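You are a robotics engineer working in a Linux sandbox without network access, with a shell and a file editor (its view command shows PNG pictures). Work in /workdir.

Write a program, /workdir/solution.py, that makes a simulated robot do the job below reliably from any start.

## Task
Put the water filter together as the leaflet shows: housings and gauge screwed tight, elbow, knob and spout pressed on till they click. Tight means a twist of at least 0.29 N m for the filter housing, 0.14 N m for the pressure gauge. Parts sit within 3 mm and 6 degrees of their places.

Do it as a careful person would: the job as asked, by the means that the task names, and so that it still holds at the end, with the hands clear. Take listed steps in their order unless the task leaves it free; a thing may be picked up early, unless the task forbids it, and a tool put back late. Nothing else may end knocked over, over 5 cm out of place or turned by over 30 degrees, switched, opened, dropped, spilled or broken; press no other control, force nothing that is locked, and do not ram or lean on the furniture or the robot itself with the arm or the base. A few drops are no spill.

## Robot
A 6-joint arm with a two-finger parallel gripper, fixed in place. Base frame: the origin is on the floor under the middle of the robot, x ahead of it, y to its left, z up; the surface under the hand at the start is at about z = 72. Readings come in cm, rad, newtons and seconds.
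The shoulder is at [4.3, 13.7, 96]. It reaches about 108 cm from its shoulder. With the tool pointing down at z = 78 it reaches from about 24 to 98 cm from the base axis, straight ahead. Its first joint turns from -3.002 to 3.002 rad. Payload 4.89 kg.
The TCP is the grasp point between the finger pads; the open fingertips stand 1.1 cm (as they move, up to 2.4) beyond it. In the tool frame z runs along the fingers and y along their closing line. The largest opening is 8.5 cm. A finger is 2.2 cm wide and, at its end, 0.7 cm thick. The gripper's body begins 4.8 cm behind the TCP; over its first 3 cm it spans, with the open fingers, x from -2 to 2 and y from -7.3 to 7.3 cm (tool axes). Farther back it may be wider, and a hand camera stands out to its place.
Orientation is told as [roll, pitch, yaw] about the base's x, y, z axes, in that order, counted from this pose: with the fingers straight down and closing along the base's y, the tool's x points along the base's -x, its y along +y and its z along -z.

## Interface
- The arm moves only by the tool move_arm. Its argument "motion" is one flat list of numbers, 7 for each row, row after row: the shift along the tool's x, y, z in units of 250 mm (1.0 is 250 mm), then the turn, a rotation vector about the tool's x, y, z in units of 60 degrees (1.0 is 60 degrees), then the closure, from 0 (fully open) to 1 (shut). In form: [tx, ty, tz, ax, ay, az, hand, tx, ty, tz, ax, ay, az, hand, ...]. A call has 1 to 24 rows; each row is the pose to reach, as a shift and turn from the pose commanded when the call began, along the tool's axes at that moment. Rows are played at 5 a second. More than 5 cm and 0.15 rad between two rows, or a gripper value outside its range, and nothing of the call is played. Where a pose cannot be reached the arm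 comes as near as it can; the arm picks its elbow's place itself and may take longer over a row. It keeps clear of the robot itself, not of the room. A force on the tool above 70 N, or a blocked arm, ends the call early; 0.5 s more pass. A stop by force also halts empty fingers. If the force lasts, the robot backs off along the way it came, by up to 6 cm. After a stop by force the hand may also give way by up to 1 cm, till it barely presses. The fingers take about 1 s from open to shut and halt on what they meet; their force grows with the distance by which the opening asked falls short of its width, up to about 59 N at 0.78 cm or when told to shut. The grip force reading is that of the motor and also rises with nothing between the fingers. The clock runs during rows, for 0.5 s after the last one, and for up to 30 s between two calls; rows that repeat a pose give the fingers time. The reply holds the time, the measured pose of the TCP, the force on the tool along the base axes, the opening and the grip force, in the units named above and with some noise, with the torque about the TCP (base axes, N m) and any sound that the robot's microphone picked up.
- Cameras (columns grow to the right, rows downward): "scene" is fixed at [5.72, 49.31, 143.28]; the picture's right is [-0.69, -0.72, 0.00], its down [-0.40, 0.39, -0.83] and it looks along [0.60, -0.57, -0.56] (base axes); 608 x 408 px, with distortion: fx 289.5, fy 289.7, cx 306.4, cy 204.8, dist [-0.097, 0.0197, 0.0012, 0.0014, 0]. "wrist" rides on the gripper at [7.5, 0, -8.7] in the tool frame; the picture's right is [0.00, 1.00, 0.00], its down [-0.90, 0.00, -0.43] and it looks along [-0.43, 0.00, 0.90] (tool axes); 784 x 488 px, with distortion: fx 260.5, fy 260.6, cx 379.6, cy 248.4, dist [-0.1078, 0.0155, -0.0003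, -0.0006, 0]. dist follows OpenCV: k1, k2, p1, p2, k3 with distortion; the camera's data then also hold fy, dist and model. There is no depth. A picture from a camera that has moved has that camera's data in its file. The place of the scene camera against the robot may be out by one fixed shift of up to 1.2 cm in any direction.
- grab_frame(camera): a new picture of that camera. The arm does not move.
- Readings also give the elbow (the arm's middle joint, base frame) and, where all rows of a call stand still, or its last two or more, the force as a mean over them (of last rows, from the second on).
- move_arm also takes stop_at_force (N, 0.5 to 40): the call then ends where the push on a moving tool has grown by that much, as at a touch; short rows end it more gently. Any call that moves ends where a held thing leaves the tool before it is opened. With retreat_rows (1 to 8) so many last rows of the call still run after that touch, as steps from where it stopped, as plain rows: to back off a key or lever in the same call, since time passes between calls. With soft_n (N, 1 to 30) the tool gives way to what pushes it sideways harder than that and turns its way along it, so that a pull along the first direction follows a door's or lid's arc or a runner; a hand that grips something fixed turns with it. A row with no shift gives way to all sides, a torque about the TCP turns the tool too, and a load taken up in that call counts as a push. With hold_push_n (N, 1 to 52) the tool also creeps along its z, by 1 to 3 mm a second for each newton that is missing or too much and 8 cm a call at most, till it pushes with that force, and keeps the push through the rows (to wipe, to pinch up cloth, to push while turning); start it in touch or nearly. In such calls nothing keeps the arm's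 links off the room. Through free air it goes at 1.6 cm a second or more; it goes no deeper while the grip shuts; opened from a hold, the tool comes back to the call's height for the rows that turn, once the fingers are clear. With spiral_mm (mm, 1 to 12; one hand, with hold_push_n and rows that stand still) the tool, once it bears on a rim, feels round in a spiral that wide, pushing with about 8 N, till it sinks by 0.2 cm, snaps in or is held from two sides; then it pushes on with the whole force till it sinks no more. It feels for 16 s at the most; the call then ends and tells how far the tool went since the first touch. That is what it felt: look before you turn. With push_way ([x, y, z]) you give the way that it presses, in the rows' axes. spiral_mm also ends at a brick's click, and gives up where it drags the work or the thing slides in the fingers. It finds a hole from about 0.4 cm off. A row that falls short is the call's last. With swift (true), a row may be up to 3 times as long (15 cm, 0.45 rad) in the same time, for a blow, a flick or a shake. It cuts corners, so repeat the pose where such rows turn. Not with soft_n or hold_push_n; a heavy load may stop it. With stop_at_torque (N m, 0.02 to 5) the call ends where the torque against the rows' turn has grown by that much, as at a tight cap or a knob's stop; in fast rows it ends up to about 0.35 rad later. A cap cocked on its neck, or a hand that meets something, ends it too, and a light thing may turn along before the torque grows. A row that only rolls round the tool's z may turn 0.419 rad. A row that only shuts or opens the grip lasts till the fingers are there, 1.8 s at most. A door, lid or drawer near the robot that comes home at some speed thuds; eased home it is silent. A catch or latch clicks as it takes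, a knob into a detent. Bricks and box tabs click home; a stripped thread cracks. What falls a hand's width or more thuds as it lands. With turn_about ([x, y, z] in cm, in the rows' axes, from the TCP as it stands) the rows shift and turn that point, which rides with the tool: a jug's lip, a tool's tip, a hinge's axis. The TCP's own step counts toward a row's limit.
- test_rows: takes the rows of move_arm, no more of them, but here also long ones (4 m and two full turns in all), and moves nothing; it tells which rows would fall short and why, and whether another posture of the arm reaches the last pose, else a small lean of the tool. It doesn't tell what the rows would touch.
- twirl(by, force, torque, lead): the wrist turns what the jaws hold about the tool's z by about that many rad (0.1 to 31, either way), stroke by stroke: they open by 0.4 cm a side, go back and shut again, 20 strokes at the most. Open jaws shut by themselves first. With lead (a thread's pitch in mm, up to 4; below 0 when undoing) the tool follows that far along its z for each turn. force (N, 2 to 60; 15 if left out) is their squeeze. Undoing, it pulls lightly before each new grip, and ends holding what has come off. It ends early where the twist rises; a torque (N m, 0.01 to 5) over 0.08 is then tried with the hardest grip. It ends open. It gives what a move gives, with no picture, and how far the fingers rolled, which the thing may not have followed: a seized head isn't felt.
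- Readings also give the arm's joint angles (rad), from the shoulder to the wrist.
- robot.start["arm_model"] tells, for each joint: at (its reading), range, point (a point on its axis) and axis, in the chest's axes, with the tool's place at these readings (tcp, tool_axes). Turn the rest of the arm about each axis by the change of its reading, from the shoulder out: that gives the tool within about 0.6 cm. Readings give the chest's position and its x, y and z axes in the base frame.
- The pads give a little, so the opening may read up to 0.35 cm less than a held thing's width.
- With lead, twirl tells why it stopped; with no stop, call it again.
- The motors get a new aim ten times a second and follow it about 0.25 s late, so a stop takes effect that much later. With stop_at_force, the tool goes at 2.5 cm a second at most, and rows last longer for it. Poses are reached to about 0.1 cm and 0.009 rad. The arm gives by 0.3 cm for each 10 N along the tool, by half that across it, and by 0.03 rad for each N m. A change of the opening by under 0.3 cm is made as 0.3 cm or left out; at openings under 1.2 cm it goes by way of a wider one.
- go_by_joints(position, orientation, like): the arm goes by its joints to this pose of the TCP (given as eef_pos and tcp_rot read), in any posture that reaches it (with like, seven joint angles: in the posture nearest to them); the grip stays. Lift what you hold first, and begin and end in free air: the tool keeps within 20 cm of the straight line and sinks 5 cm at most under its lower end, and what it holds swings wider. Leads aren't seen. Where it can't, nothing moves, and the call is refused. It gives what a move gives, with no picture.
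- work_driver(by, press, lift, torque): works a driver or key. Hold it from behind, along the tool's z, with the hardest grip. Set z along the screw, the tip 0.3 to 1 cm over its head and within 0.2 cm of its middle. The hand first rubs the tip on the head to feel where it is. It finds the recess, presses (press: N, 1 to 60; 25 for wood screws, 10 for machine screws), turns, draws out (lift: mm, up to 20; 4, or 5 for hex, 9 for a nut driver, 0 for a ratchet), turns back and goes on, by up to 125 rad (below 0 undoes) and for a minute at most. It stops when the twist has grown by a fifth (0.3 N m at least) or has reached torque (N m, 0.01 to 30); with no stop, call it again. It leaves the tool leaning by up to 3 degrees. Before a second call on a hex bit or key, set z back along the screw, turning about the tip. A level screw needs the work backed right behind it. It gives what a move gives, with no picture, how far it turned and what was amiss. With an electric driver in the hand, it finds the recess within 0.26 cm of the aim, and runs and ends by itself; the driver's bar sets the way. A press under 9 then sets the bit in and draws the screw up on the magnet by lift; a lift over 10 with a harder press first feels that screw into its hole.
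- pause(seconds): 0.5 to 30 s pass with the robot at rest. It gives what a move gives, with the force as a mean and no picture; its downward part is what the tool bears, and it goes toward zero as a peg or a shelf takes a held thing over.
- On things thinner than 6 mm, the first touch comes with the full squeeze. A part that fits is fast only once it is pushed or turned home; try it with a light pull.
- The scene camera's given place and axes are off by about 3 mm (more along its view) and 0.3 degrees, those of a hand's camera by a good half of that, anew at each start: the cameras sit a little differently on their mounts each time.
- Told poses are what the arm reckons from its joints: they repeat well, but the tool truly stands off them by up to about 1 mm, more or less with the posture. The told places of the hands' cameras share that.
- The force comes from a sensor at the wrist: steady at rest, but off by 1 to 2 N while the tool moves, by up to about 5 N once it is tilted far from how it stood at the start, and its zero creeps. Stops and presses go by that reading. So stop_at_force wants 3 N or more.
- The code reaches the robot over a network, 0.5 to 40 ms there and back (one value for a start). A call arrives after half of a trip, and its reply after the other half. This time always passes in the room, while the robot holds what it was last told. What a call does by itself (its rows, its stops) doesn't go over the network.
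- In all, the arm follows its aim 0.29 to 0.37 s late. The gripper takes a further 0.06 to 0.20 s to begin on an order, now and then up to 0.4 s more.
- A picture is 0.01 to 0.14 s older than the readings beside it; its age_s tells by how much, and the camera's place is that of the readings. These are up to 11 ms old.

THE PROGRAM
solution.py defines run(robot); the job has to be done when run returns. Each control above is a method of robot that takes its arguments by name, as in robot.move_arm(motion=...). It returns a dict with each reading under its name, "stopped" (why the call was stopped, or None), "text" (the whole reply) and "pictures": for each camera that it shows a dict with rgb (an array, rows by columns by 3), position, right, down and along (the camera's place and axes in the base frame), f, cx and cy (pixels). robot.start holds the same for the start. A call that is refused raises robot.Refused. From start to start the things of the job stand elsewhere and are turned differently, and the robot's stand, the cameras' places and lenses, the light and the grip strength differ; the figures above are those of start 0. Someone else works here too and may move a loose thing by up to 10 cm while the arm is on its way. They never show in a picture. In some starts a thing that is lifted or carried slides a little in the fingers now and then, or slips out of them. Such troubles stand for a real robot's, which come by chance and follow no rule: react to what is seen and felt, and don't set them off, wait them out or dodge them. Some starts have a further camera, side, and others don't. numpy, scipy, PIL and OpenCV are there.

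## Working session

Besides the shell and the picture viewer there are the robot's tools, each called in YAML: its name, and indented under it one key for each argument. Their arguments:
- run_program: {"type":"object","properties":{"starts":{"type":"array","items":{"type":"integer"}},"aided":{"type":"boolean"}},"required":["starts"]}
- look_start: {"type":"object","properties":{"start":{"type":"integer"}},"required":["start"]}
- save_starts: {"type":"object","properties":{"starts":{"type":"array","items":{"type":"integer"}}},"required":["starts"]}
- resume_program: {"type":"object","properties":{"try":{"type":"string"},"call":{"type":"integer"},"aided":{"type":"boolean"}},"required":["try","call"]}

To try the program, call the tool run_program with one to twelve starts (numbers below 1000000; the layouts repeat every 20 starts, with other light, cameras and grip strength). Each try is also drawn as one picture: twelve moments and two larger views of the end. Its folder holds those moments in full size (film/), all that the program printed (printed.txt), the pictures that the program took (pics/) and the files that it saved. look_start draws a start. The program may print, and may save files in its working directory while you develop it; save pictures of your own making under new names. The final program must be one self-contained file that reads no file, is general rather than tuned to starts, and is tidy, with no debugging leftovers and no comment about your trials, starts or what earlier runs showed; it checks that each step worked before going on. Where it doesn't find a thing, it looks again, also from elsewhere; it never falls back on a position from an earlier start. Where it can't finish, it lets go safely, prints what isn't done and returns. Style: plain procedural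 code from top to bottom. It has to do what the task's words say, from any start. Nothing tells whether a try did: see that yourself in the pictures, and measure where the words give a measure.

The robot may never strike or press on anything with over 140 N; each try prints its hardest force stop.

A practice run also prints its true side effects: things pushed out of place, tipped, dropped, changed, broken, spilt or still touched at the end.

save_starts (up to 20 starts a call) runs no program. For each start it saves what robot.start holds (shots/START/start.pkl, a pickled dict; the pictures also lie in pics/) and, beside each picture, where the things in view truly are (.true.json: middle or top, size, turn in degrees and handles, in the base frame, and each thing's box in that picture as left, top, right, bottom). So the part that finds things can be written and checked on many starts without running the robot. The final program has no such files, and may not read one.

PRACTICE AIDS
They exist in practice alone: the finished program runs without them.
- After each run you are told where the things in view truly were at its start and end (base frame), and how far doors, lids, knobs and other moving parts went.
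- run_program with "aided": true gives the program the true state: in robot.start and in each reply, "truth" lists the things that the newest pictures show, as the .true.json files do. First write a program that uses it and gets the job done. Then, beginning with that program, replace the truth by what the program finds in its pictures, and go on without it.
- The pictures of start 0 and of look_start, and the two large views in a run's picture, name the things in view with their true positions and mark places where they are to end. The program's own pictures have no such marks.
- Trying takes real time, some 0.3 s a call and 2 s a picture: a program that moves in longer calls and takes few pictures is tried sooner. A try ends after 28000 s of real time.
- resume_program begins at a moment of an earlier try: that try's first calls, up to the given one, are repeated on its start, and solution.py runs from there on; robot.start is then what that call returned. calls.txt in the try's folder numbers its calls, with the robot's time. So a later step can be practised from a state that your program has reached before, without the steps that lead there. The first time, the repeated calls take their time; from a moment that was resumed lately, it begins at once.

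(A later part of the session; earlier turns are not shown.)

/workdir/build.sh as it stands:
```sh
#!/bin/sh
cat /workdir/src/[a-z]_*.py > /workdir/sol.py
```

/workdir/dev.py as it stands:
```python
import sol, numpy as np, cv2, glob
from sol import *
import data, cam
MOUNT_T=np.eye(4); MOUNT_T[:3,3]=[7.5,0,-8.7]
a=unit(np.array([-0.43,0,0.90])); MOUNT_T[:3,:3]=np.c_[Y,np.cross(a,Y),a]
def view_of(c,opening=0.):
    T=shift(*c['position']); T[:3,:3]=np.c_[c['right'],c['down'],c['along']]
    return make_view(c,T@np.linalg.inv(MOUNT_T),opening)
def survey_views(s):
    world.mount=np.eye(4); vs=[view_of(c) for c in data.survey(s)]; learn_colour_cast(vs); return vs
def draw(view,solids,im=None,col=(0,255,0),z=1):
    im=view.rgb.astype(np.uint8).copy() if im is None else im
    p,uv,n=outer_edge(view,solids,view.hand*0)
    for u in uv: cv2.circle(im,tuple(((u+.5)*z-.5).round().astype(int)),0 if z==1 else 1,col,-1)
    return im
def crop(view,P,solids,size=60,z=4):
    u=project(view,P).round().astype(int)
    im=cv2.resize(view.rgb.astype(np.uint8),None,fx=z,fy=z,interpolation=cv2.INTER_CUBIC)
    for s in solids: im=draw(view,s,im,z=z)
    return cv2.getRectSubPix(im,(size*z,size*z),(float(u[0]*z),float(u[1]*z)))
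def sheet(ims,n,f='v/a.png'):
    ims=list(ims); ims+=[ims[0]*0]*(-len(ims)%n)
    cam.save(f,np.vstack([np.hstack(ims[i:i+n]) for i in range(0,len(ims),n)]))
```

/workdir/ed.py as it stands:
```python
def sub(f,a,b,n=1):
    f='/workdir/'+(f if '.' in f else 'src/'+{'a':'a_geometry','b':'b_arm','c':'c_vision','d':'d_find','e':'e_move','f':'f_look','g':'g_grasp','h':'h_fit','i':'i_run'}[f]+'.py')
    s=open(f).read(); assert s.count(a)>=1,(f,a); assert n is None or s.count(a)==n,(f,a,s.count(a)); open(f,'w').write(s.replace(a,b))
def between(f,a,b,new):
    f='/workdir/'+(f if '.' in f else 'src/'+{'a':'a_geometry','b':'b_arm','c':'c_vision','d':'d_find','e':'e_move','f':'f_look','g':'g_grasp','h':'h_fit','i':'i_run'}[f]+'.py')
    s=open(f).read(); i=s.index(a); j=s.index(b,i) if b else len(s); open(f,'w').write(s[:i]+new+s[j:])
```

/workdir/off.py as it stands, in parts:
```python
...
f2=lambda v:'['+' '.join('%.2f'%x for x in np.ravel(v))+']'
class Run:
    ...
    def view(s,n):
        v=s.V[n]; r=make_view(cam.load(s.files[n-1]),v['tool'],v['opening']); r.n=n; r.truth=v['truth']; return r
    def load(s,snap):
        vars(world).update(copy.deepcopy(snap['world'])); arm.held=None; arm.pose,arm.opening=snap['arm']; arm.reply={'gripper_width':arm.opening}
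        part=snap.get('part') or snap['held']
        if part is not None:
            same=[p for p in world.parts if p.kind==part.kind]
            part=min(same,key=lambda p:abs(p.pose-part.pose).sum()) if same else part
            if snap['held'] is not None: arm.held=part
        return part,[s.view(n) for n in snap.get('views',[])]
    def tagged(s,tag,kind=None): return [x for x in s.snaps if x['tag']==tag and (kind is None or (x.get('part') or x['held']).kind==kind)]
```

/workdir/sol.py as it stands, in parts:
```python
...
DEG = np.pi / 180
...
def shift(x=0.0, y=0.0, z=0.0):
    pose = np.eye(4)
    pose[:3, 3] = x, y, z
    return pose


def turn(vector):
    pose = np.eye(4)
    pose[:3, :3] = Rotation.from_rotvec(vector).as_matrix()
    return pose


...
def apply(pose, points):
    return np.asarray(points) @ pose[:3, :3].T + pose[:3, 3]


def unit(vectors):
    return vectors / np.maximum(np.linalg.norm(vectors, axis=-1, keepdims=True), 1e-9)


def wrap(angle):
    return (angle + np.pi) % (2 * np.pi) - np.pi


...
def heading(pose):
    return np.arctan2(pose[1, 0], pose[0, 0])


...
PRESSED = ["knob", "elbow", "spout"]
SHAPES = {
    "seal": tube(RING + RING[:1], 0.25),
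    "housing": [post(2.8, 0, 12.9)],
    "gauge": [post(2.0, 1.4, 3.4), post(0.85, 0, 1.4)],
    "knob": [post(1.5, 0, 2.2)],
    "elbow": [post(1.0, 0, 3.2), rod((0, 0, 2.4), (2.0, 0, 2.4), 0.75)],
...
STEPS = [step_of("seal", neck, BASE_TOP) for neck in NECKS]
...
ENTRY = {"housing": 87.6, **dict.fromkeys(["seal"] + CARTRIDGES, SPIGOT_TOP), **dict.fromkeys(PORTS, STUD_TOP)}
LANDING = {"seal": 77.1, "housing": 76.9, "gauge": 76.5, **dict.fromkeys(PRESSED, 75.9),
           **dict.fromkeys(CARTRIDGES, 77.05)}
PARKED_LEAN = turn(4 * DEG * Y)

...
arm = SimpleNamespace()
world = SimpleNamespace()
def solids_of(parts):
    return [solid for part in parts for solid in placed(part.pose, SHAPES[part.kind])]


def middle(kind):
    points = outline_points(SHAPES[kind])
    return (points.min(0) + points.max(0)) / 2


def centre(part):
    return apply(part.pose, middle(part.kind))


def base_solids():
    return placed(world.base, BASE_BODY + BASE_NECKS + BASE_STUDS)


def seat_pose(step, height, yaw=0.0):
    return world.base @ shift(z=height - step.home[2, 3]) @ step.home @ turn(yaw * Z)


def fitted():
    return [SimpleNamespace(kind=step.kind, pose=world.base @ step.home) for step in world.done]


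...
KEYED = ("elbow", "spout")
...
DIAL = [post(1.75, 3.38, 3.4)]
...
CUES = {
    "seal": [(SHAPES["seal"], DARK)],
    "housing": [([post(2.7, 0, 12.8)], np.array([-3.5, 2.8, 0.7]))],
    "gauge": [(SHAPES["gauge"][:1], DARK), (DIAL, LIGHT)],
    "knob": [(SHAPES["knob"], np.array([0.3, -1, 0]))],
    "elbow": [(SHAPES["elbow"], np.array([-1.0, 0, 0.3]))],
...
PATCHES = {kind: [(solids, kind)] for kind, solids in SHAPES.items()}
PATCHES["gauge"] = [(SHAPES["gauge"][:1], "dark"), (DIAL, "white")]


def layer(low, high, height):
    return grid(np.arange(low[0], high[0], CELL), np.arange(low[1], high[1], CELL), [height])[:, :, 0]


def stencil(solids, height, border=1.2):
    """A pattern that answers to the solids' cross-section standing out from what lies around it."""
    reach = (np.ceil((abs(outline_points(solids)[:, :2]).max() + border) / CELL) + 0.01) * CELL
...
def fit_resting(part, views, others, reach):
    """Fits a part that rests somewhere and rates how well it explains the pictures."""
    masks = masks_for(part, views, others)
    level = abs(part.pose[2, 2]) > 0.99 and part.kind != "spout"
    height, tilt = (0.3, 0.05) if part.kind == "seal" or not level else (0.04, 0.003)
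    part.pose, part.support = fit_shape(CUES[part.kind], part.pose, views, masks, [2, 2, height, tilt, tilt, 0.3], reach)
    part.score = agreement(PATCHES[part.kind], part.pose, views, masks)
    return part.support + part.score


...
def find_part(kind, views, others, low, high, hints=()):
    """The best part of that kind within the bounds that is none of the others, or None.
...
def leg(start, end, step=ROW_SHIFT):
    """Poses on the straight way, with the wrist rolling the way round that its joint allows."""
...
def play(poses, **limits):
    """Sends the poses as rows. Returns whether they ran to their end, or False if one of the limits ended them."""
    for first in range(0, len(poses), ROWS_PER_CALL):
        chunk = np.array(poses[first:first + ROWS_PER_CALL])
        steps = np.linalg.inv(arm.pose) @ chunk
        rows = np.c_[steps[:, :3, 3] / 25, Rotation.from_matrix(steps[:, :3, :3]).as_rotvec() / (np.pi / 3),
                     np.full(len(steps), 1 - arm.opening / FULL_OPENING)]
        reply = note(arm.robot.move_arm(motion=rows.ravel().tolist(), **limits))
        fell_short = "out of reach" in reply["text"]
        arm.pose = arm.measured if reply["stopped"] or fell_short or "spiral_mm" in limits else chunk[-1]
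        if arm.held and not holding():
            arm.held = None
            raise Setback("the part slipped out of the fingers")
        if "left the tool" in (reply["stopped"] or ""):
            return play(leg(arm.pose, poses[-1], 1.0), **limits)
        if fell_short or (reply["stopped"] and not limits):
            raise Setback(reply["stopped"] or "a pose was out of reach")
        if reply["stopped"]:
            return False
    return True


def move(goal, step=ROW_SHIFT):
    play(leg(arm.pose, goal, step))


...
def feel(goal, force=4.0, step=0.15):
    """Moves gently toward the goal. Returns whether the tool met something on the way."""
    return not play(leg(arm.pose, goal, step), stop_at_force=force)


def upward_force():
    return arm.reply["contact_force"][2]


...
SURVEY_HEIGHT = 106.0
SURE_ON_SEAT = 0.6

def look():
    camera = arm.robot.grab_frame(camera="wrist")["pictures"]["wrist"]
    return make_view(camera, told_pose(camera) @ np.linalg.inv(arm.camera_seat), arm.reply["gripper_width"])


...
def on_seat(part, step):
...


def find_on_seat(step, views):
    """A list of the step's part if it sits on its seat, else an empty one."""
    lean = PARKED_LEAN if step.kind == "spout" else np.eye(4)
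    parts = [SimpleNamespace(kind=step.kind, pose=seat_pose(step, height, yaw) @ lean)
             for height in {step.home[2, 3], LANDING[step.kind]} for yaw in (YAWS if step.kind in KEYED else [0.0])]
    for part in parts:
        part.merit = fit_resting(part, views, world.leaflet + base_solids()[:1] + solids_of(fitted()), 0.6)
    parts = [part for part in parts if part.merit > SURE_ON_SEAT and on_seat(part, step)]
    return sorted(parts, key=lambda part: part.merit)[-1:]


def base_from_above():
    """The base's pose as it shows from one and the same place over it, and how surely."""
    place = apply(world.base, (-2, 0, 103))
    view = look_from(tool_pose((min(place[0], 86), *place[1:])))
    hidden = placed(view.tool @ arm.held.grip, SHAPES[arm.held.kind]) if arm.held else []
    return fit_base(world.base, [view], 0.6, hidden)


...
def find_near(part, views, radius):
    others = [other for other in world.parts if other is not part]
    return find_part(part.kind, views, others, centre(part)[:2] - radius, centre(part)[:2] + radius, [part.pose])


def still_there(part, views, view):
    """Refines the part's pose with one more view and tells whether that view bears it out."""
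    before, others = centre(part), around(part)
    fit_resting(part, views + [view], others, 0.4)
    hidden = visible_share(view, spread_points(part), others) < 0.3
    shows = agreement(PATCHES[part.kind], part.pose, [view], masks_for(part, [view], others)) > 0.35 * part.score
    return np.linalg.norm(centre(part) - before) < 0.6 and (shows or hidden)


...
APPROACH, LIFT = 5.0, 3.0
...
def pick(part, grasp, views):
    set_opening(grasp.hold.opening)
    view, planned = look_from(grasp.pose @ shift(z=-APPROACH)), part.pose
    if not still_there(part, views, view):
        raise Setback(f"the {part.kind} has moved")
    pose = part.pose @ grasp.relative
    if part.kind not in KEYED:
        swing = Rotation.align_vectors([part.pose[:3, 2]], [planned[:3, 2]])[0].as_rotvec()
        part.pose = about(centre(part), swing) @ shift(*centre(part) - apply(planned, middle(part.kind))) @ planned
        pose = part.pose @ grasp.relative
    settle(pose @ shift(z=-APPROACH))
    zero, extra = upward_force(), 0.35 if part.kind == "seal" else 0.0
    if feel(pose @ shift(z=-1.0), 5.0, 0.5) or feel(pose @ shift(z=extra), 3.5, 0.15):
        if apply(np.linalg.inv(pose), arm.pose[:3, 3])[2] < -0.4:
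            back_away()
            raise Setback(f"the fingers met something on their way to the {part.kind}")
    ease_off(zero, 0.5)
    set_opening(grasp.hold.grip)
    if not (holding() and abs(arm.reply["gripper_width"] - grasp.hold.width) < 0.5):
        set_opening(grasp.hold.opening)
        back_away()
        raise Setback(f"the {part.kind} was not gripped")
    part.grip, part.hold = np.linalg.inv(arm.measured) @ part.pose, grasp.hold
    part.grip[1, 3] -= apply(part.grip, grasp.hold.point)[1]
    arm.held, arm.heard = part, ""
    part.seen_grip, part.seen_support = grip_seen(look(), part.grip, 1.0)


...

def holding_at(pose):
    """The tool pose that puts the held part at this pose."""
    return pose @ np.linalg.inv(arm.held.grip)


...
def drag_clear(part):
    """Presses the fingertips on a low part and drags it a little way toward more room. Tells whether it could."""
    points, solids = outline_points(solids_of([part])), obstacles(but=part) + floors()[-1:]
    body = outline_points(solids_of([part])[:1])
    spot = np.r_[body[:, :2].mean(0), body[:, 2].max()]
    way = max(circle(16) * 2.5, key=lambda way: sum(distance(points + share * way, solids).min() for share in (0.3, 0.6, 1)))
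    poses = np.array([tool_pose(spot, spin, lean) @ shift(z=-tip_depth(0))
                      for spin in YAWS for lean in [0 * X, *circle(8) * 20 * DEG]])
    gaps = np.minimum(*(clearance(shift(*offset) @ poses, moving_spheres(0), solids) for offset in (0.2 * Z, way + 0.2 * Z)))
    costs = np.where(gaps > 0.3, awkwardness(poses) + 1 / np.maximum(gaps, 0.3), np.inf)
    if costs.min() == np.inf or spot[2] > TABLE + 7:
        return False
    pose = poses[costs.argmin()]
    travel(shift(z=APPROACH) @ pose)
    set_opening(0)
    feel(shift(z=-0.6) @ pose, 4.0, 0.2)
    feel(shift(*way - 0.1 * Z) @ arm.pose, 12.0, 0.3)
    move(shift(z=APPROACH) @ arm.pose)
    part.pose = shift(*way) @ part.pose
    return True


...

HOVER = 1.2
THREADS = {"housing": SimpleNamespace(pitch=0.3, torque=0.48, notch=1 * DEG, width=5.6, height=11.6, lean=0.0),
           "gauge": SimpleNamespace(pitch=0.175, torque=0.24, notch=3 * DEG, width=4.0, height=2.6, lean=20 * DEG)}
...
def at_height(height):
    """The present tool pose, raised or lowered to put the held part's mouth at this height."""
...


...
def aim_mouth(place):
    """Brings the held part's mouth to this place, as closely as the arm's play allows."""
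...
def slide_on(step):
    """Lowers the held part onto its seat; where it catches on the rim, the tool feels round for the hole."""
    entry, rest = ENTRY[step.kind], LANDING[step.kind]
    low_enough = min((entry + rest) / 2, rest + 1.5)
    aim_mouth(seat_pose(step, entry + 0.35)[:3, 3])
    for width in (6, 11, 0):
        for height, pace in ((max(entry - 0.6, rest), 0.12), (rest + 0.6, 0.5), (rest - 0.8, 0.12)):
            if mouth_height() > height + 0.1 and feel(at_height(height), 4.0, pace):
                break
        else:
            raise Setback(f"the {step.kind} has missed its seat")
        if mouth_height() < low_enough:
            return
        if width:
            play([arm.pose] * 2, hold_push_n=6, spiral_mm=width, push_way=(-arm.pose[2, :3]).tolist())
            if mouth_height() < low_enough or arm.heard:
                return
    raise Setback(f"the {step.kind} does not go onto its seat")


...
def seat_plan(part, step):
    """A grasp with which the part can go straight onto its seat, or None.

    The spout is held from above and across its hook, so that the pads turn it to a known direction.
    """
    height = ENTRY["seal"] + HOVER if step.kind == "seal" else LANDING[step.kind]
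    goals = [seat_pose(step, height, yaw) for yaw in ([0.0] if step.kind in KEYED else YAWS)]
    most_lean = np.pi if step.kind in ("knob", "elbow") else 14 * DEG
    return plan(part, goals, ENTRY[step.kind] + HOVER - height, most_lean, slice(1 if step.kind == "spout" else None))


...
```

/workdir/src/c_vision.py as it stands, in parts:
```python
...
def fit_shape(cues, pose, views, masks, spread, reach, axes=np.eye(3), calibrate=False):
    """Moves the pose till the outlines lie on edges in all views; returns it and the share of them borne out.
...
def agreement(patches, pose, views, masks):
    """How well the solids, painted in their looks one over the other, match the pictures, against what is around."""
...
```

View /workdir/v/a.png

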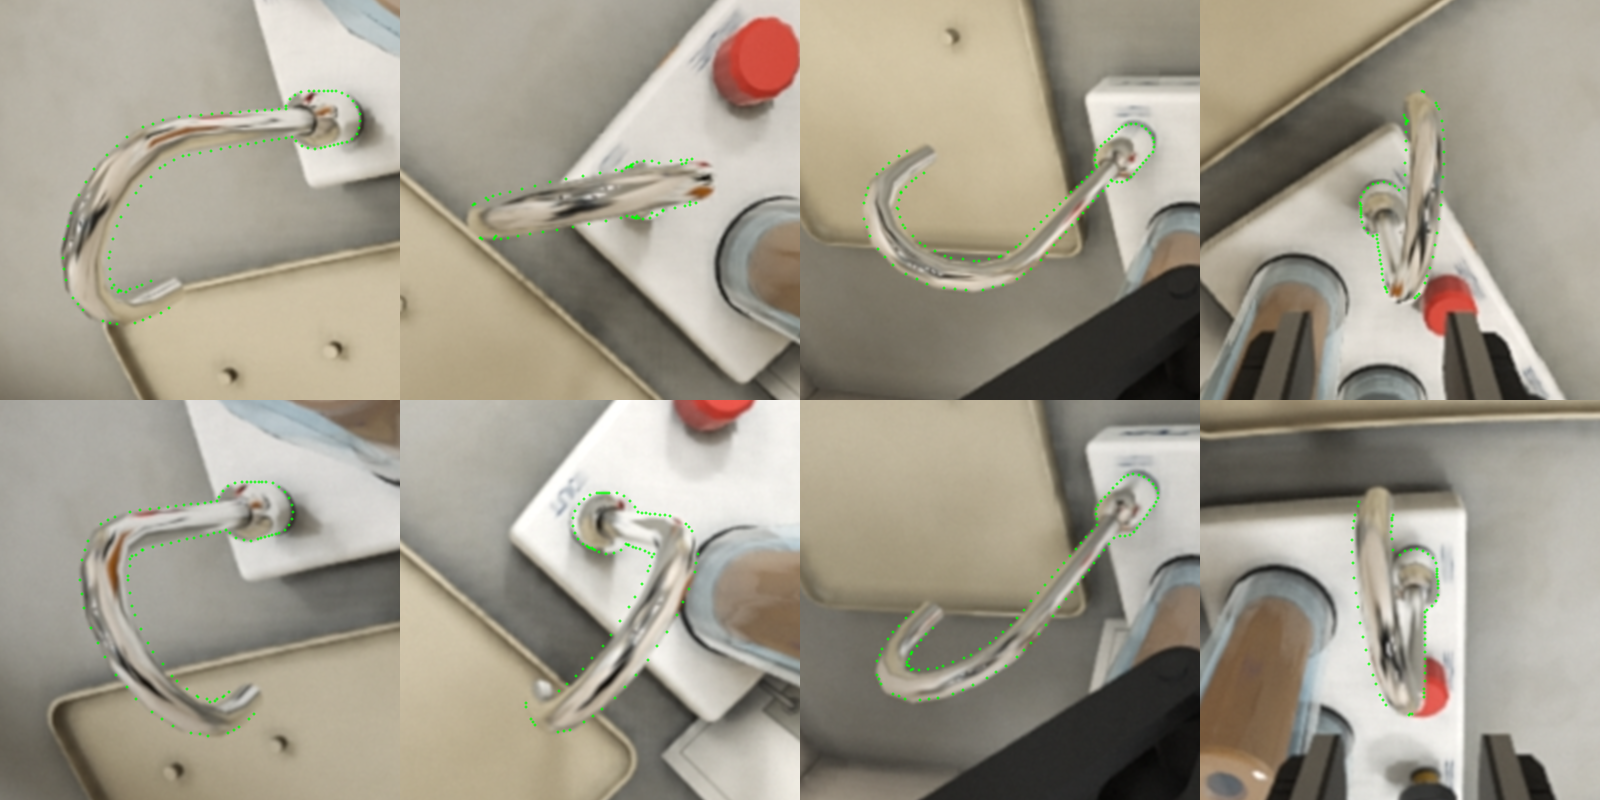

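```bash
cd /workdir && cat > t20.py <<'EOF'
from off import *
R=Run('030_start8')
s=R.tagged('inspect','elbow')[0]; part,views=R.load(s)
ims=[R.view(n).rgb for n in (121,122,123,173)]
cv2.imwrite('v/a.png',np.vstack([np.hstack(ims[:2]),np.hstack(ims[2:])])[...,::-1])
print(world.low,world.high,[ (f2(p[:3,3]),f2(h)) for p,h in world.leaflet], [(f2(t[0][0][:3,3]),np.degrees(heading(t[0][0]))) for t in world.trays])
EOF
python t20.py;  awk '/STEP 11/{f=1} f' runs/030_start8*/log.txt | grep -E "stop_at_force': (4|12)" | cut -c1-150 | head -30
```

```text
[ 30.03183725 -39.35397647] [109.03183725  56.94602353] [('[97.36 18.20 85.18]', '[0.35 21.00 15.23]'), ('[99.38 18.20 72.25]', '[9.65 21.00 0.25]')] [('[72.63 42.45 72.30]', np.float64(-4.0)), ('[73.03 -17.15 72.30]', np.float64(-4.0))]
    #726 24 {'stop_at_force': 4.0} [99.23 -7.89 76.33] r [19.88 0.00 -45.32] F [0.30 0.20 0.40] M [-0.07 0.08 0.01] w 0.0 39.3  
    #727 4 {'stop_at_force': 4.0} [99.24 -7.89 76.33] r [19.88 0.00 -45.32] F [0.10 0.10 1.00] M [-0.07 0.08 0.01] w 0.0 39.6 stopped in row 3: the fo
    #728 9 {'stop_at_force': 12.0} [99.26 -10.37 76.25] r [19.88 0.00 -45.32] F [0.60 0.50 0.70] M [-0.10 0.13 0.02] w 0.0 39.9  
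    #741 24 {'stop_at_force': 4.0} [99.30 -7.86 76.35] r [20.00 -0.17 -45.32] F [0.20 -0.20 1.00] M [-0.03 0.07 0.03] w 0.0 39.8  
    #742 4 {'stop_at_force': 4.0} [99.31 -7.86 76.35] r [19.88 -0.11 -45.32] F [0.30 -0.30 1.10] M [-0.02 0.09 0.03] w 0.0 39.4 stopped in row 3: the 
    #743 9 {'stop_at_force': 12.0} [99.34 -10.37 76.28] r [20.00 -0.11 -45.32] F [0.70 0.30 0.70] M [-0.07 0.15 0.02] w 0.0 39.2  
    #756 24 {'stop_at_force': 4.0} [99.26 -7.91 76.35] r [20.00 -0.17 -44.81] F [0.30 0.20 1.70] M [-0.05 0.06 0.00] w 0.0 39.0  
    #757 4 {'stop_at_force': 4.0} [99.27 -7.91 76.35] r [20.00 -0.06 -44.81] F [0.00 0.10 1.40] M [-0.07 0.04 0.01] w 0.0 39.2 stopped in row 3: the f
    #758 9 {'stop_at_force': 12.0} [99.24 -10.41 76.23] r [20.00 -0.06 -44.81] F [0.20 0.40 0.20] M [-0.10 0.06 -0.01] w 0.0 39.4  
    #771 24 {'stop_at_force': 4.0} [99.25 -8.01 76.34] r [20.11 0.17 -44.69] F [0.00 -0.50 3.00] M [0.07 0.09 0.03] w 0.0 39.3  
    #772 4 {'stop_at_force': 4.0} [99.27 -8.00 76.34] r [20.11 0.17 -44.69] F [1.00 -0.20 0.90] M [-0.02 0.18 0.06] w 0.0 39.6 stopped in row 3: the f
    #773 9 {'stop_at_force': 12.0} [99.22 -10.52 76.27] r [20.11 0.17 -44.69] F [0.60 -0.20 0.40] M [0.00 0.11 0.02] w 0.0 38.8  
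    #786 24 {'stop_at_force': 4.0} [99.16 -7.96 76.36] r [19.88 0.11 -45.03] F [0.80 0.00 1.50] M [0.01 0.14 0.07] w 0.0 39.9  
    #787 4 {'stop_at_force': 4.0} [99.18 -7.95 76.36] r [19.88 0.23 -45.03] F [0.90 -0.10 0.70] M [0.00 0.14 0.05] w 0.0 39.2 stopped in row 3: the fo
    #788 9 {'stop_at_force': 12.0} [99.22 -10.47 76.28] r [19.88 0.23 -45.03] F [0.10 -0.10 0.10] M [0.00 0.02 0.00] w 0.0 39.7  
    #801 24 {'stop_at_force': 4.0} [99.22 -8.05 76.37] r [19.88 0.23 -45.03] F [0.10 -0.40 0.60] M [0.03 0.03 0.02] w 0.0 39.5  
    #802 4 {'stop_at_force': 4.0} [99.23 -8.05 76.37] r [19.88 0.23 -45.03] F [0.30 -0.50 0.90] M [0.03 0.07 0.05] w 0.0 39.5 stopped in row 3: the fo
    #803 9 {'stop_at_force': 12.0} [99.19 -10.50 76.22] r [19.88 0.23 -45.03] F [0.60 -0.20 0.70] M [-0.02 0.11 0.01] w 0.0 39.8  
    #853 24 {'stop_at_force': 4.0} [99.10 -7.99 76.44] r [20.11 0.17 -44.69] F [0.20 -0.20 0.50] M [-0.01 0.03 0.02] w 0.0 38.7  
    #854 4 {'stop_at_force': 4.0} [99.15 -8.00 76.35] r [20.11 0.17 -44.69] F [0.40 0.40 0.20] M [-0.06 0.06 0.00] w 0.0 39.0 stopped in row 4: the fo
    #855 9 {'stop_at_force': 12.0} [99.08 -10.48 76.24] r [20.11 0.17 -44.69] F [0.60 0.10 0.60] M [-0.04 0.12 0.04] w 0.0 39.4  
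    #870 24 {'stop_at_force': 4.0} [99.25 -8.07 76.34] r [19.77 0.00 -45.09] F [0.90 0.20 1.20] M [-0.06 0.15 0.03] w 0.0 39.6  
    #871 4 {'stop_at_force': 4.0} [99.28 -8.05 76.34] r [19.88 -0.23 -45.09] F [0.90 -0.30 1.30] M [-0.04 0.15 0.05] w 0.0 39.6 stopped in row 3: the 
    #872 9 {'stop_at_force': 12.0} [99.23 -10.60 76.23] r [19.88 -0.23 -45.09] F [0.50 0.20 0.30] M [-0.07 0.07 0.03] w 0.0 39.2  
    #885 24 {'stop_at_force': 4.0} [99.14 -8.13 76.34] r [20.11 -0.29 -44.92] F [0.80 0.00 1.90] M [-0.04 0.14 0.04] w 0.0 39.9  
    #886 4 {'stop_at_force': 4.0} [99.15 -8.12 76.35] r [20.11 -0.29 -44.92] F [1.00 -0.60 1.20] M [0.05 0.19 0.08] w 0.0 40.1 stopped in row 3: the f
    #887 9 {'stop_at_force': 12.0} [99.09 -10.61 76.24] r [20.11 -0.17 -44.92] F [0.80 0.20 0.20] M [-0.05 0.13 0.02] w 0.0 39.4  
    #901 24 {'stop_at_force': 4.0} [99.08 -8.06 76.36] r [20.00 -0.23 -44.92] F [0.80 -0.20 0.90] M [0.03 0.05 0.04] w 0.0 39.4  
    #902 4 {'stop_at_force': 4.0} [99.09 -8.05 76.38] r [20.00 -0.23 -44.92] F [0.60 -0.40 1.50] M [-0.01 0.12 0.06] w 0.0 39.2 stopped in row 3: the 
    #903 9 {'stop_at_force': 12.0} [99.11 -10.54 76.22] r [20.00 -0.23 -44.92] F [-0.10 -0.50 0.50] M [0.03 0.02 0.02] w 0.0 39.5  
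```

View /workdir/v/a.png

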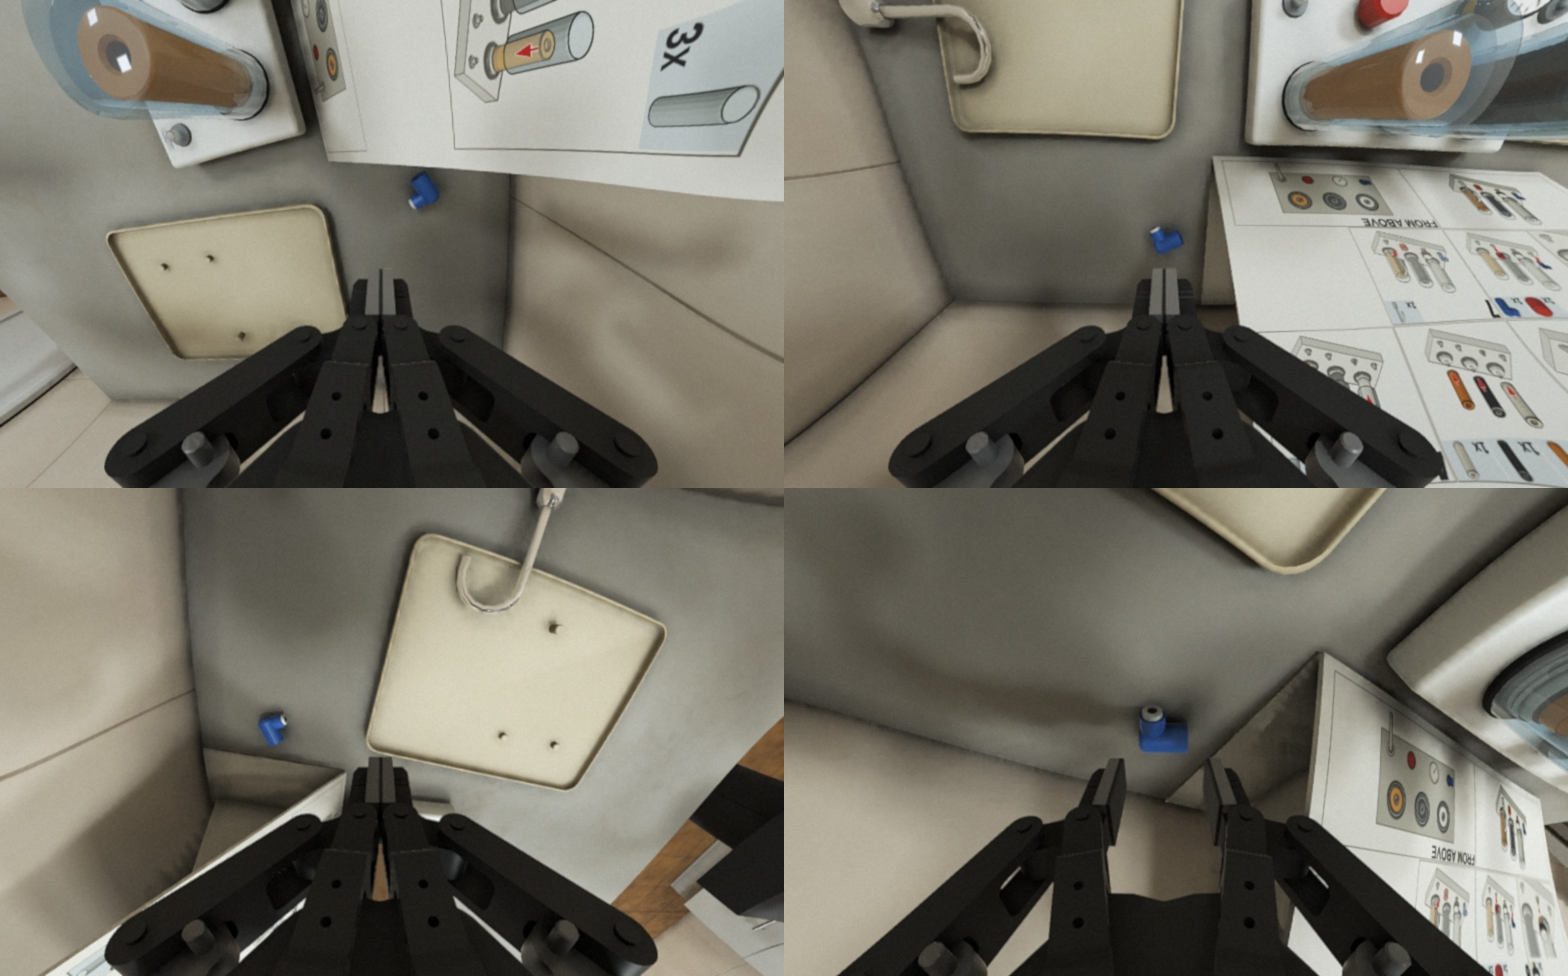

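```bash
cd /workdir
cat > t21.py <<'EOF'
from off import *
NAME={'housing':'filter housing'}
def err(p,view,grip):
    c=apply(view.tool@grip,middle(p.kind)); T=[t for t in view.truth if NAME.get(p.kind,p.kind) in t['name']]
    return min((c-t['centre'] for t in T),key=np.linalg.norm) if T else np.full(3,np.nan)
for d in sorted(glob.glob('runs/'+sys.argv[1]+'*')):
    try: R=Run(d.split('/')[-1])
    except Exception as e: continue
    for s in R.tagged('grip'):
        p,(view,)=R.load(s); p=s['held']; arm.held=p
        down=unit(-view.tool[2,:3]*(1,0,1))
        cues=[(SHAPES['spout'],None)] if p.kind=='spout' else CUES[p.kind]
        patches=[(SHAPES['spout'],'edge')] if p.kind=='spout' else PATCHES[p.kind]
        res=[]
        for drop in np.arange(0,2.9,0.4):
            g=shift(*drop*down)@p.seen_grip
            pose,sup=fit_shape(cues,view.tool@g,[view],[view.hand],np.array([0.04,0.003,0.04,0.001,0.02,0.001])+0.1*np.r_[abs(down),0,0,0],0.25,view.tool[:3,:3])
            res.append((sup,agreement(patches,pose,[view],[view.hand]),(apply(np.linalg.inv(view.tool)@pose,middle(p.kind))-apply(p.seen_grip,middle(p.kind)))@down))
        b=max(res,key=lambda r:r[0]+r[1]); e=err(p,view,p.grip)
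        if abs(e[2])>0.25 or abs(b[2])>0.15 : print(d[5:],view.n,p.kind,'true',f2(e),'best %.2f gain %.2f'%(b[2],b[0]+b[1]-res[0][0]-res[0][1]),' '.join('%d/%d'%(100*r[0],100*r[1]) for r in res))
        else: print('.',end='')
EOF
(python t21.py 028 > /tmp/a.txt; python t21.py 029 >> /tmp/a.txt) & python t21.py 030; wait; cat /tmp/a.txt
```

```text
...030_start3 45 sediment true [0.11 0.05 -0.07] best 1.53 gain 0.11 52/5 51/4 27/39 30/39 31/38 25/32 27/29 31/26
.....030_start3 86 housing true [0.09 -0.01 -0.09] best 0.21 gain 0.02 30/75 32/75 34/61 32/59 21/35 17/34 15/32 15/30
......030_start3 150 elbow true [-0.12 0.03 0.02] best 0.40 gain 0.03 46/66 51/64 53/61 51/63 18/17 18/14 16/15 8/2
030_start3 157 elbow true [0.00 -0.12 -0.04] best 0.18 gain 0.01 54/84 53/85 13/45 15/37 12/28 13/19 24/18 27/17
030_start3 164 spout true [0.28 -0.14 -0.01] best 2.42 gain 0.01 48/20 36/20 35/17 38/16 37/22 43/23 45/24 44/22
...030_start4 44 sediment true [-0.04 0.03 -0.09] best 0.67 gain 0.05 61/7 54/2 54/19 39/27 38/30 33/31 30/32 30/33
030_start4 51 sediment true [0.00 -0.04 -0.10] best 0.85 gain 0.02 48/16 48/16 30/36 28/33 29/33 23/29 27/29 31/24
..030_start4 72 housing true [0.03 -0.01 -0.01] best 0.30 gain 0.01 27/81 27/81 29/60 28/59 16/43 9/42 8/42 7/41
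....030_start4 106 knob true [0.04 -0.00 -0.08] best 0.21 gain 0.00 55/88 55/89 6/54 9/40 9/29 19/21 21/18 7/8
..........030_start5 52 carbon true [0.08 0.04 1.93] best 1.99 gain 0.59 36/50 43/61 44/66 51/71 57/75 65/79 65/80 50/50
030_start5 53 carbon true [0.13 -0.22 1.50] best 1.78 gain 0.49 10/44 10/52 11/58 26/70 26/75 26/77 11/47 12/49
...030_start5 96 housing true [0.32 -0.07 -0.16] best 0.17 gain 0.00 56/87 56/88 35/62 39/37 38/38 32/39 30/40 16/43
...030_start5 123 gauge true [0.03 0.02 0.79] best 0.81 gain 0.38 19/51 52/55 52/55 52/55 9/36 13/30 15/26 10/14
030_start5 124 gauge true [0.05 0.01 1.03] best 1.06 gain 0.46 20/51 21/53 53/63 54/63 20/51 7/45 9/32 10/23
....030_start5 172 elbow true [-0.14 -0.05 -0.07] best 1.06 gain 0.05 47/69 51/68 54/64 55/65 53/60 13/13 14/13 14/13
..........030_start6 72 housing true [-0.08 0.08 -0.08] best 0.28 gain 0.00 35/81 35/81 36/64 27/48 23/42 21/43 21/42 21/42
.030_start6 85 housing true [-0.06 0.01 -0.11] best 0.15 gain 0.02 30/77 32/77 33/59 24/52 19/37 15/36 14/34 14/33
.....030_start6 125 spout true [-0.15 -0.01 0.12] best 1.19 gain 0.12 40/6 50/-2 43/9 49/8 28/6 31/13 29/0 29/-1
..030_start7 38 seal true [-0.09 -0.04 0.02] best 0.43 gain 0.01 43/83 42/85 46/76 44/70 14/2 12/-3 6/-2 8/0
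.....030_start7 79 housing true [0.06 0.02 -0.26] best -0.04 gain 0.00 52/81 48/68 47/67 35/41 34/39 33/39 33/38 32/38
.....030_start7 118 elbow true [-0.06 -0.11 -0.07] best 0.62 gain 0.03 49/65 53/62 55/63 50/59 14/17 14/16 13/14 1/-6
......030_start8 45 sediment true [-0.00 -0.03 -0.08] best 1.84 gain 0.13 60/1 60/2 35/36 36/36 38/36 39/35 35/31 39/30
.........030_start8 197 elbow true [0.00 -0.07 -0.10] best 0.37 gain 0.01 47/70 51/67 51/64 51/63 16/15 16/14 11/12 3/-1
.030_start8 211 spout true [-0.02 0.08 -0.03] best 0.52 gain 0.20 46/15 45/36 46/29 43/16 31/20 28/6 28/3 21/-10
...028_start0 40 sediment true [-0.01 -0.09 -0.08] best 1.33 gain 0.14 58/-1 57/-2 35/30 35/34 35/34 34/35 30/30 35/25
..........028_start0 106 knob true [-0.02 -0.02 -0.04] best 0.43 gain 0.01 30/79 26/82 24/83 7/46 9/39 14/27 13/24 2/16
028_start0 107 knob true [-0.25 0.81 -1.96] best -0.00 gain 0.00 0/16 0/9 0/5 0/0 0/-9 0/-14 0/-13 0/-10
028_start0 128 knob true [0.00 -0.07 -0.38] best 0.01 gain 0.00 52/89 51/89 0/35 4/30 6/26 6/17 15/9 17/8
028_start0 129 knob true [-0.01 -0.13 -1.25] best 0.09 gain 0.00 3/33 6/29 1/22 0/17 0/14 0/6 0/-1 0/-7
028_start0 150 knob true [0.10 -0.10 -0.52] best 0.04 gain 0.01 48/89 49/89 2/33 4/29 6/27 7/16 15/9 17/8
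028_start0 151 knob true [-0.03 -0.19 -0.92] best -0.34 gain 0.00 49/97 5/41 2/36 0/31 0/29 0/19 0/12 5/6
028_start0 172 knob true [-0.07 -0.01 -0.36] best 0.23 gain 0.00 27/74 27/74 11/54 17/42 10/28 14/19 15/17 0/8
028_start0 173 knob true [-0.15 0.62 -0.76] best 0.02 gain 0.00 48/92 47/93 8/33 9/31 0/25 0/16 0/10 0/0
028_start0 194 knob true [-0.10 0.01 -0.49] best 0.56 gain 0.05 22/69 21/74 21/74 19/48 3/27 7/21 14/12 15/9
028_start0 195 knob true [-0.08 0.19 -1.33] best 0.71 gain 0.01 2/35 9/29 12/27 0/21 0/15 0/6 0/-1 0/-8
...028_start1 40 sediment true [0.01 0.02 -0.07] best 0.90 gain 0.07 57/2 56/5 33/33 32/32 33/31 31/29 32/25 32/23
..............028_start1 140 spout true [0.32 -0.06 -0.15] best 0.39 gain 0.11 36/41 45/43 44/43 44/45 32/32 31/30 35/36 34/37
..028_start1 163 spout true [0.44 -0.75 -0.12] best 1.18 gain 0.38 31/-23 31/-8 29/7 34/12 38/4 36/7 32/1 31/-4
.....029_start1 33 elbow true [-0.16 0.07 -0.06] best 0.19 gain 0.05 56/91 61/91 59/92 48/93 7/36 5/31 4/25 4/18
029_start1 39 elbow true [-0.04 -0.18 -0.12] best 0.97 gain 0.03 46/70 51/67 54/65 53/65 11/13 11/14 10/14 1/-1
....029_start2 42 elbow true [0.13 0.08 0.01] best 0.47 gain 0.02 36/85 37/86 39/85 11/38 9/37 9/34 9/32 1/25
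029_start2 48 elbow true [-0.17 -0.06 0.08] best 0.18 gain 0.00 63/91 64/91 59/91 46/90 7/37 6/32 6/26 8/23
...
```

```bash
cd /workdir && cat ed.py && cat > e1.py <<'EOF'
from ed import *
sub('d','''PATCHES["gauge"] = [(SHAPES["gauge"][:1], "dark"), (DIAL, "white")]
''','''PATCHES["gauge"] = [(SHAPES["gauge"][:1], "dark"), (DIAL, "white")]

# Raised off the table, the chrome spout mirrors it and shows only by its streaks.
CUES["raised spout"], PATCHES["raised spout"] = [(SHAPES["spout"], None)], [(SHAPES["spout"], "edge")]


def guise(part):
    return "raised spout" if part.kind == "spout" and (part.pose[2, 2] > 0.9 or part is arm.held) else part.kind
''')
sub('d','''fit_shape(CUES[part.kind], part.pose, views, masks, [2, 2, height, tilt, tilt, 0.3], reach)
    part.score = agreement(PATCHES[part.kind], part.pose, views, masks)''','''fit_shape(CUES[guise(part)], part.pose, views, masks, [2, 2, height, tilt, tilt, 0.3], reach)
    part.score = agreement(PATCHES[guise(part)], part.pose, views, masks)''')
sub('a','PARKED_LEAN = turn(4 * DEG * Y)','PARKED_LEAN = turn(5 * DEG * Y)')
between('f','def find_on_seat','def base_from_above','''def find_on_seat(step, views):
    """A list of the step's part if it sits on its seat, else an empty one."""
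    lean = PARKED_LEAN if step.kind == "spout" else np.eye(4)
    yaws = np.arange(0, 360, 5) * DEG if step.kind in KEYED else [0.0]
    parts = [SimpleNamespace(kind=step.kind, pose=seat_pose(step, height, yaw) @ lean)
             for height in {round(step.home[2, 3] / 0.5): step.home[2, 3], round(LANDING[step.kind] / 0.5): LANDING[step.kind]}.values() for yaw in yaws]
    parts.sort(key=lambda part: -agreement(PATCHES[guise(part)], part.pose, views, [view.hand for view in views]))
    for part in parts[:7]:
        part.merit = fit_resting(part, views, world.leaflet + base_solids()[:1] + solids_of(fitted()), 0.5)
    parts = [part for part in parts[:7] if part.merit > SURE_ON_SEAT.get(step.kind, 0.6) and on_seat(part, step)]
    return sorted(parts, key=lambda part: part.merit)[-1:]


''')
sub('f','''             for height in {round(step.home[2, 3] / 0.5): step.home[2, 3], round(LANDING[step.kind] / 0.5): LANDING[step.kind]}.values() for yaw in yaws]''','''             for height, yaw in product(heights, yaws)]''')
sub('f','''    yaws = np.arange(0, 360, 5)''','''    heights = [LANDING[step.kind]] if step.kind in PRESSED else [LANDING[step.kind], step.home[2, 3]]
    yaws = np.arange(0, 360, 5)''')
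sub('f','SURE_ON_SEAT = 0.6','SURE_ON_SEAT = {"spout": 0.0}')
sub('f','''    others = [other for other in world.parts if other is not part]
    return find_part(part.kind, views, others, centre(part)[:2] - radius, centre(part)[:2] + radius, [part.pose])''','''    step, others = STEPS[len(world.done)], [other for other in world.parts if other is not part]
    if on_seat(part, step):
        return (find_on_seat(step, views) or [None])[0]
    return find_part(part.kind, views, others, centre(part)[:2] - radius, centre(part)[:2] + radius, [part.pose])''')
sub('f','agreement(PATCHES[part.kind], part.pose, [view]','agreement(PATCHES[guise(part)], part.pose, [view]')
between('g','    part.seen_grip, part.seen_support','def holding_at','''    part.seen_grip, _ = grip_seen(look(), part.grip, np.array([0.3, 0, 0.3]), 0.06, 1.0)


def lift():
    move(shift(z=LIFT) @ arm.pose, 1.5)


def grip_seen(view, guess, play, swing, reach):
    """Where the picture has the held part in the tool frame, and how surely; it moves only in the plane of the pads."""
    spread, name = np.r_[play + 0.003, 0.001, swing, 0.001], guise(arm.held)
    pose, support = fit_shape(CUES[name], view.tool @ guess, [view], [view.hand], spread, reach, view.tool[:3, :3])
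    return np.linalg.inv(view.tool) @ pose, support + agreement(PATCHES[name], pose, [view], [view.hand])


def check_grip(view):
    """Takes account of it if the held part has clearly slid down in the fingers since the last picture of it."""
    part, down = arm.held, unit(-view.tool[2, :3] * (1, 0, 1))
    fits = [grip_seen(view, shift(*drop * down) @ part.seen_grip, 0.1 * abs(down) + (0.04, 0, 0.04), 0.02, 0.25)
            for drop in np.arange(0, 2.9, 0.4)]
    seen, merit = max(fits, key=lambda fit: fit[1])
    if merit > max(fits[0][1] + 0.27, 0.65):
        drop = (apply(seen, middle(part.kind)) - apply(part.seen_grip, middle(part.kind))) @ down
        part.grip, part.seen_grip = shift(*drop * down) @ part.grip, seen


''')
sub('g','def grip_seen(view, guess, play, swing, reach)','def grip_seen(view, guess, slack, swing, reach)')
sub('g','np.r_[play + 0.003','np.r_[slack + 0.003')
sub('g','''    feel(shift(z=-0.6) @ pose, 4.0, 0.2)
    feel(shift(*way - 0.1 * Z) @ arm.pose, 12.0, 0.3)
''','''    if feel(shift(z=-0.6) @ pose, 4.0, 0.2):
        press_down([arm.pose] * 6 + list(leg(arm.pose, shift(*way) @ arm.pose, 0.25)), 5)
''')
sub('e','''        arm.pose = arm.measured if reply["stopped"] or fell_short or "spiral_mm" in limits else chunk[-1]''','''        arm.pose = arm.measured if reply["stopped"] or fell_short or "hold_push_n" in limits else chunk[-1]''')
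sub('e','''def upward_force():''','''def press_down(poses, force, **limits):
    """Plays the poses while the tool bears straight down with this force."""
    play(poses, hold_push_n=force, push_way=(-arm.pose[2, :3]).tolist(), **limits)


def upward_force():''')
sub('h','''play([arm.pose] * 2, hold_push_n=6, spiral_mm=width, push_way=(-arm.pose[2, :3]).tolist())''','''press_down([arm.pose] * 2, 6, spiral_mm=width)''')
sub('h','HOVER = 1.2\n','HOVER = 2.8\n')
sub('h','''    aim_mouth(seat_pose(step, entry + 0.35)[:3, 3])
''','''    if not feel(at_height(entry + 0.35), 4.0, 0.4):
        aim_mouth(seat_pose(step, entry + 0.35)[:3, 3])
''')
sub('i','''height = ENTRY["seal"] + HOVER if''','''height = ENTRY["seal"] + 1.2 if''')
EOF
python e1.py && ./build.sh && cat > t22.py <<'EOF'
from off import *
arm.held=None
for d in sorted(glob.glob('runs/030*')):
    R=Run(d.split('/')[-1])
    for s in R.tagged('hover','spout')[:2]:
        part,views=R.load(s); t=[t for t in views[0].truth if 'spout' in t['name']][0]
        if part.pose[2,2]>0.9:
            r=find_on_seat(STEPS[-1],views[:3])[0]; print(d[5:],'near: merit %.2f score %.2f err %.1f'%(r.merit,r.score,np.degrees(wrap(heading(r.pose)-(t['yaw']-90)*DEG))),f2(centre(r)-t['centre']),end=' ')
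            world.parts=[r]; print(still_there(r,views[:3],views[3]),'%.1f'%np.degrees(wrap(heading(r.pose)-(t['yaw']-90)*DEG)))
    for s in R.tagged('survey')[:4] if d[-1] in '68' else R.tagged('survey')[-1:]:
        R.load(s); ns=[n for n,v in R.V.items() if v['call']<=s['call']][-15:]; views=[R.view(n) for n in ns]
        t=[t for v in views for t in v.truth if 'spout' in t['name']][0]; t0=time.time()
        r=find_on_seat(STEPS[-1],views); print('   survey',len(world.done),'ttilt',t['tilt'],[('merit %.2f score %.2f err %.1f'%(r.merit,r.score,np.degrees(wrap(heading(r.pose)-(t['yaw']-90)*DEG)))) for r in r],'%.0fs'%(time.time()-t0))
EOF
python t22.py
```

```text
def sub(f,a,b,n=1):
    f='/workdir/'+(f if '.' in f else 'src/'+{'a':'a_geometry','b':'b_arm','c':'c_vision','d':'d_find','e':'e_move','f':'f_look','g':'g_grasp','h':'h_fit','i':'i_run'}[f]+'.py')
    s=open(f).read(); assert s.count(a)>=1,(f,a); assert n is None or s.count(a)==n,(f,a,s.count(a)); open(f,'w').write(s.replace(a,b))
def between(f,a,b,new):
    f='/workdir/'+(f if '.' in f else 'src/'+{'a':'a_geometry','b':'b_arm','c':'c_vision','d':'d_find','e':'e_move','f':'f_look','g':'g_grasp','h':'h_fit','i':'i_run'}[f]+'.py')
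    s=open(f).read(); i=s.index(a); j=s.index(b,i) if b else len(s); open(f,'w').write(s[:i]+new+s[j:])
030_start3 near: merit 0.98 score 0.45 err 3.6 [0.10 -0.10 -0.07] True 4.4
   survey 11 ttilt 95 ['merit 0.46 score 0.15 err 64.3'] 6s
   survey 0 ttilt 93 ['merit 0.48 score 0.18 err 80.0'] 5s
   survey 9 ttilt 94 ['merit 0.53 score 0.21 err -47.8'] 6s
030_start6 near: merit 1.07 score 0.49 err -0.7 [0.03 0.02 0.03] True -0.9
   survey 0 ttilt 83 ['merit 0.48 score 0.18 err 91.6'] 5s
   survey 12 ttilt 5 ['merit 0.92 score 0.38 err 0.8'] 6s
   survey 12 ttilt 5 ['merit 0.91 score 0.38 err 1.0'] 6s
   survey 12 ttilt 5 ['merit 0.92 score 0.39 err 0.8'] 6s
   survey 12 ttilt 93 ['merit 0.48 score 0.17 err 156.5'] 6s
030_start8 near: merit 1.02 score 0.50 err 0.0 [0.02 0.03 -0.12] True -0.1
   survey 0 ttilt 84 ['merit 0.45 score 0.15 err -10.6'] 5s
   survey 10 ttilt 84 ['merit 0.47 score 0.15 err -24.0'] 6s
   survey 11 ttilt 84 ['merit 0.49 score 0.16 err -26.0'] 6s
   survey 11 ttilt 84 ['merit 0.48 score 0.16 err -22.2'] 6s
```

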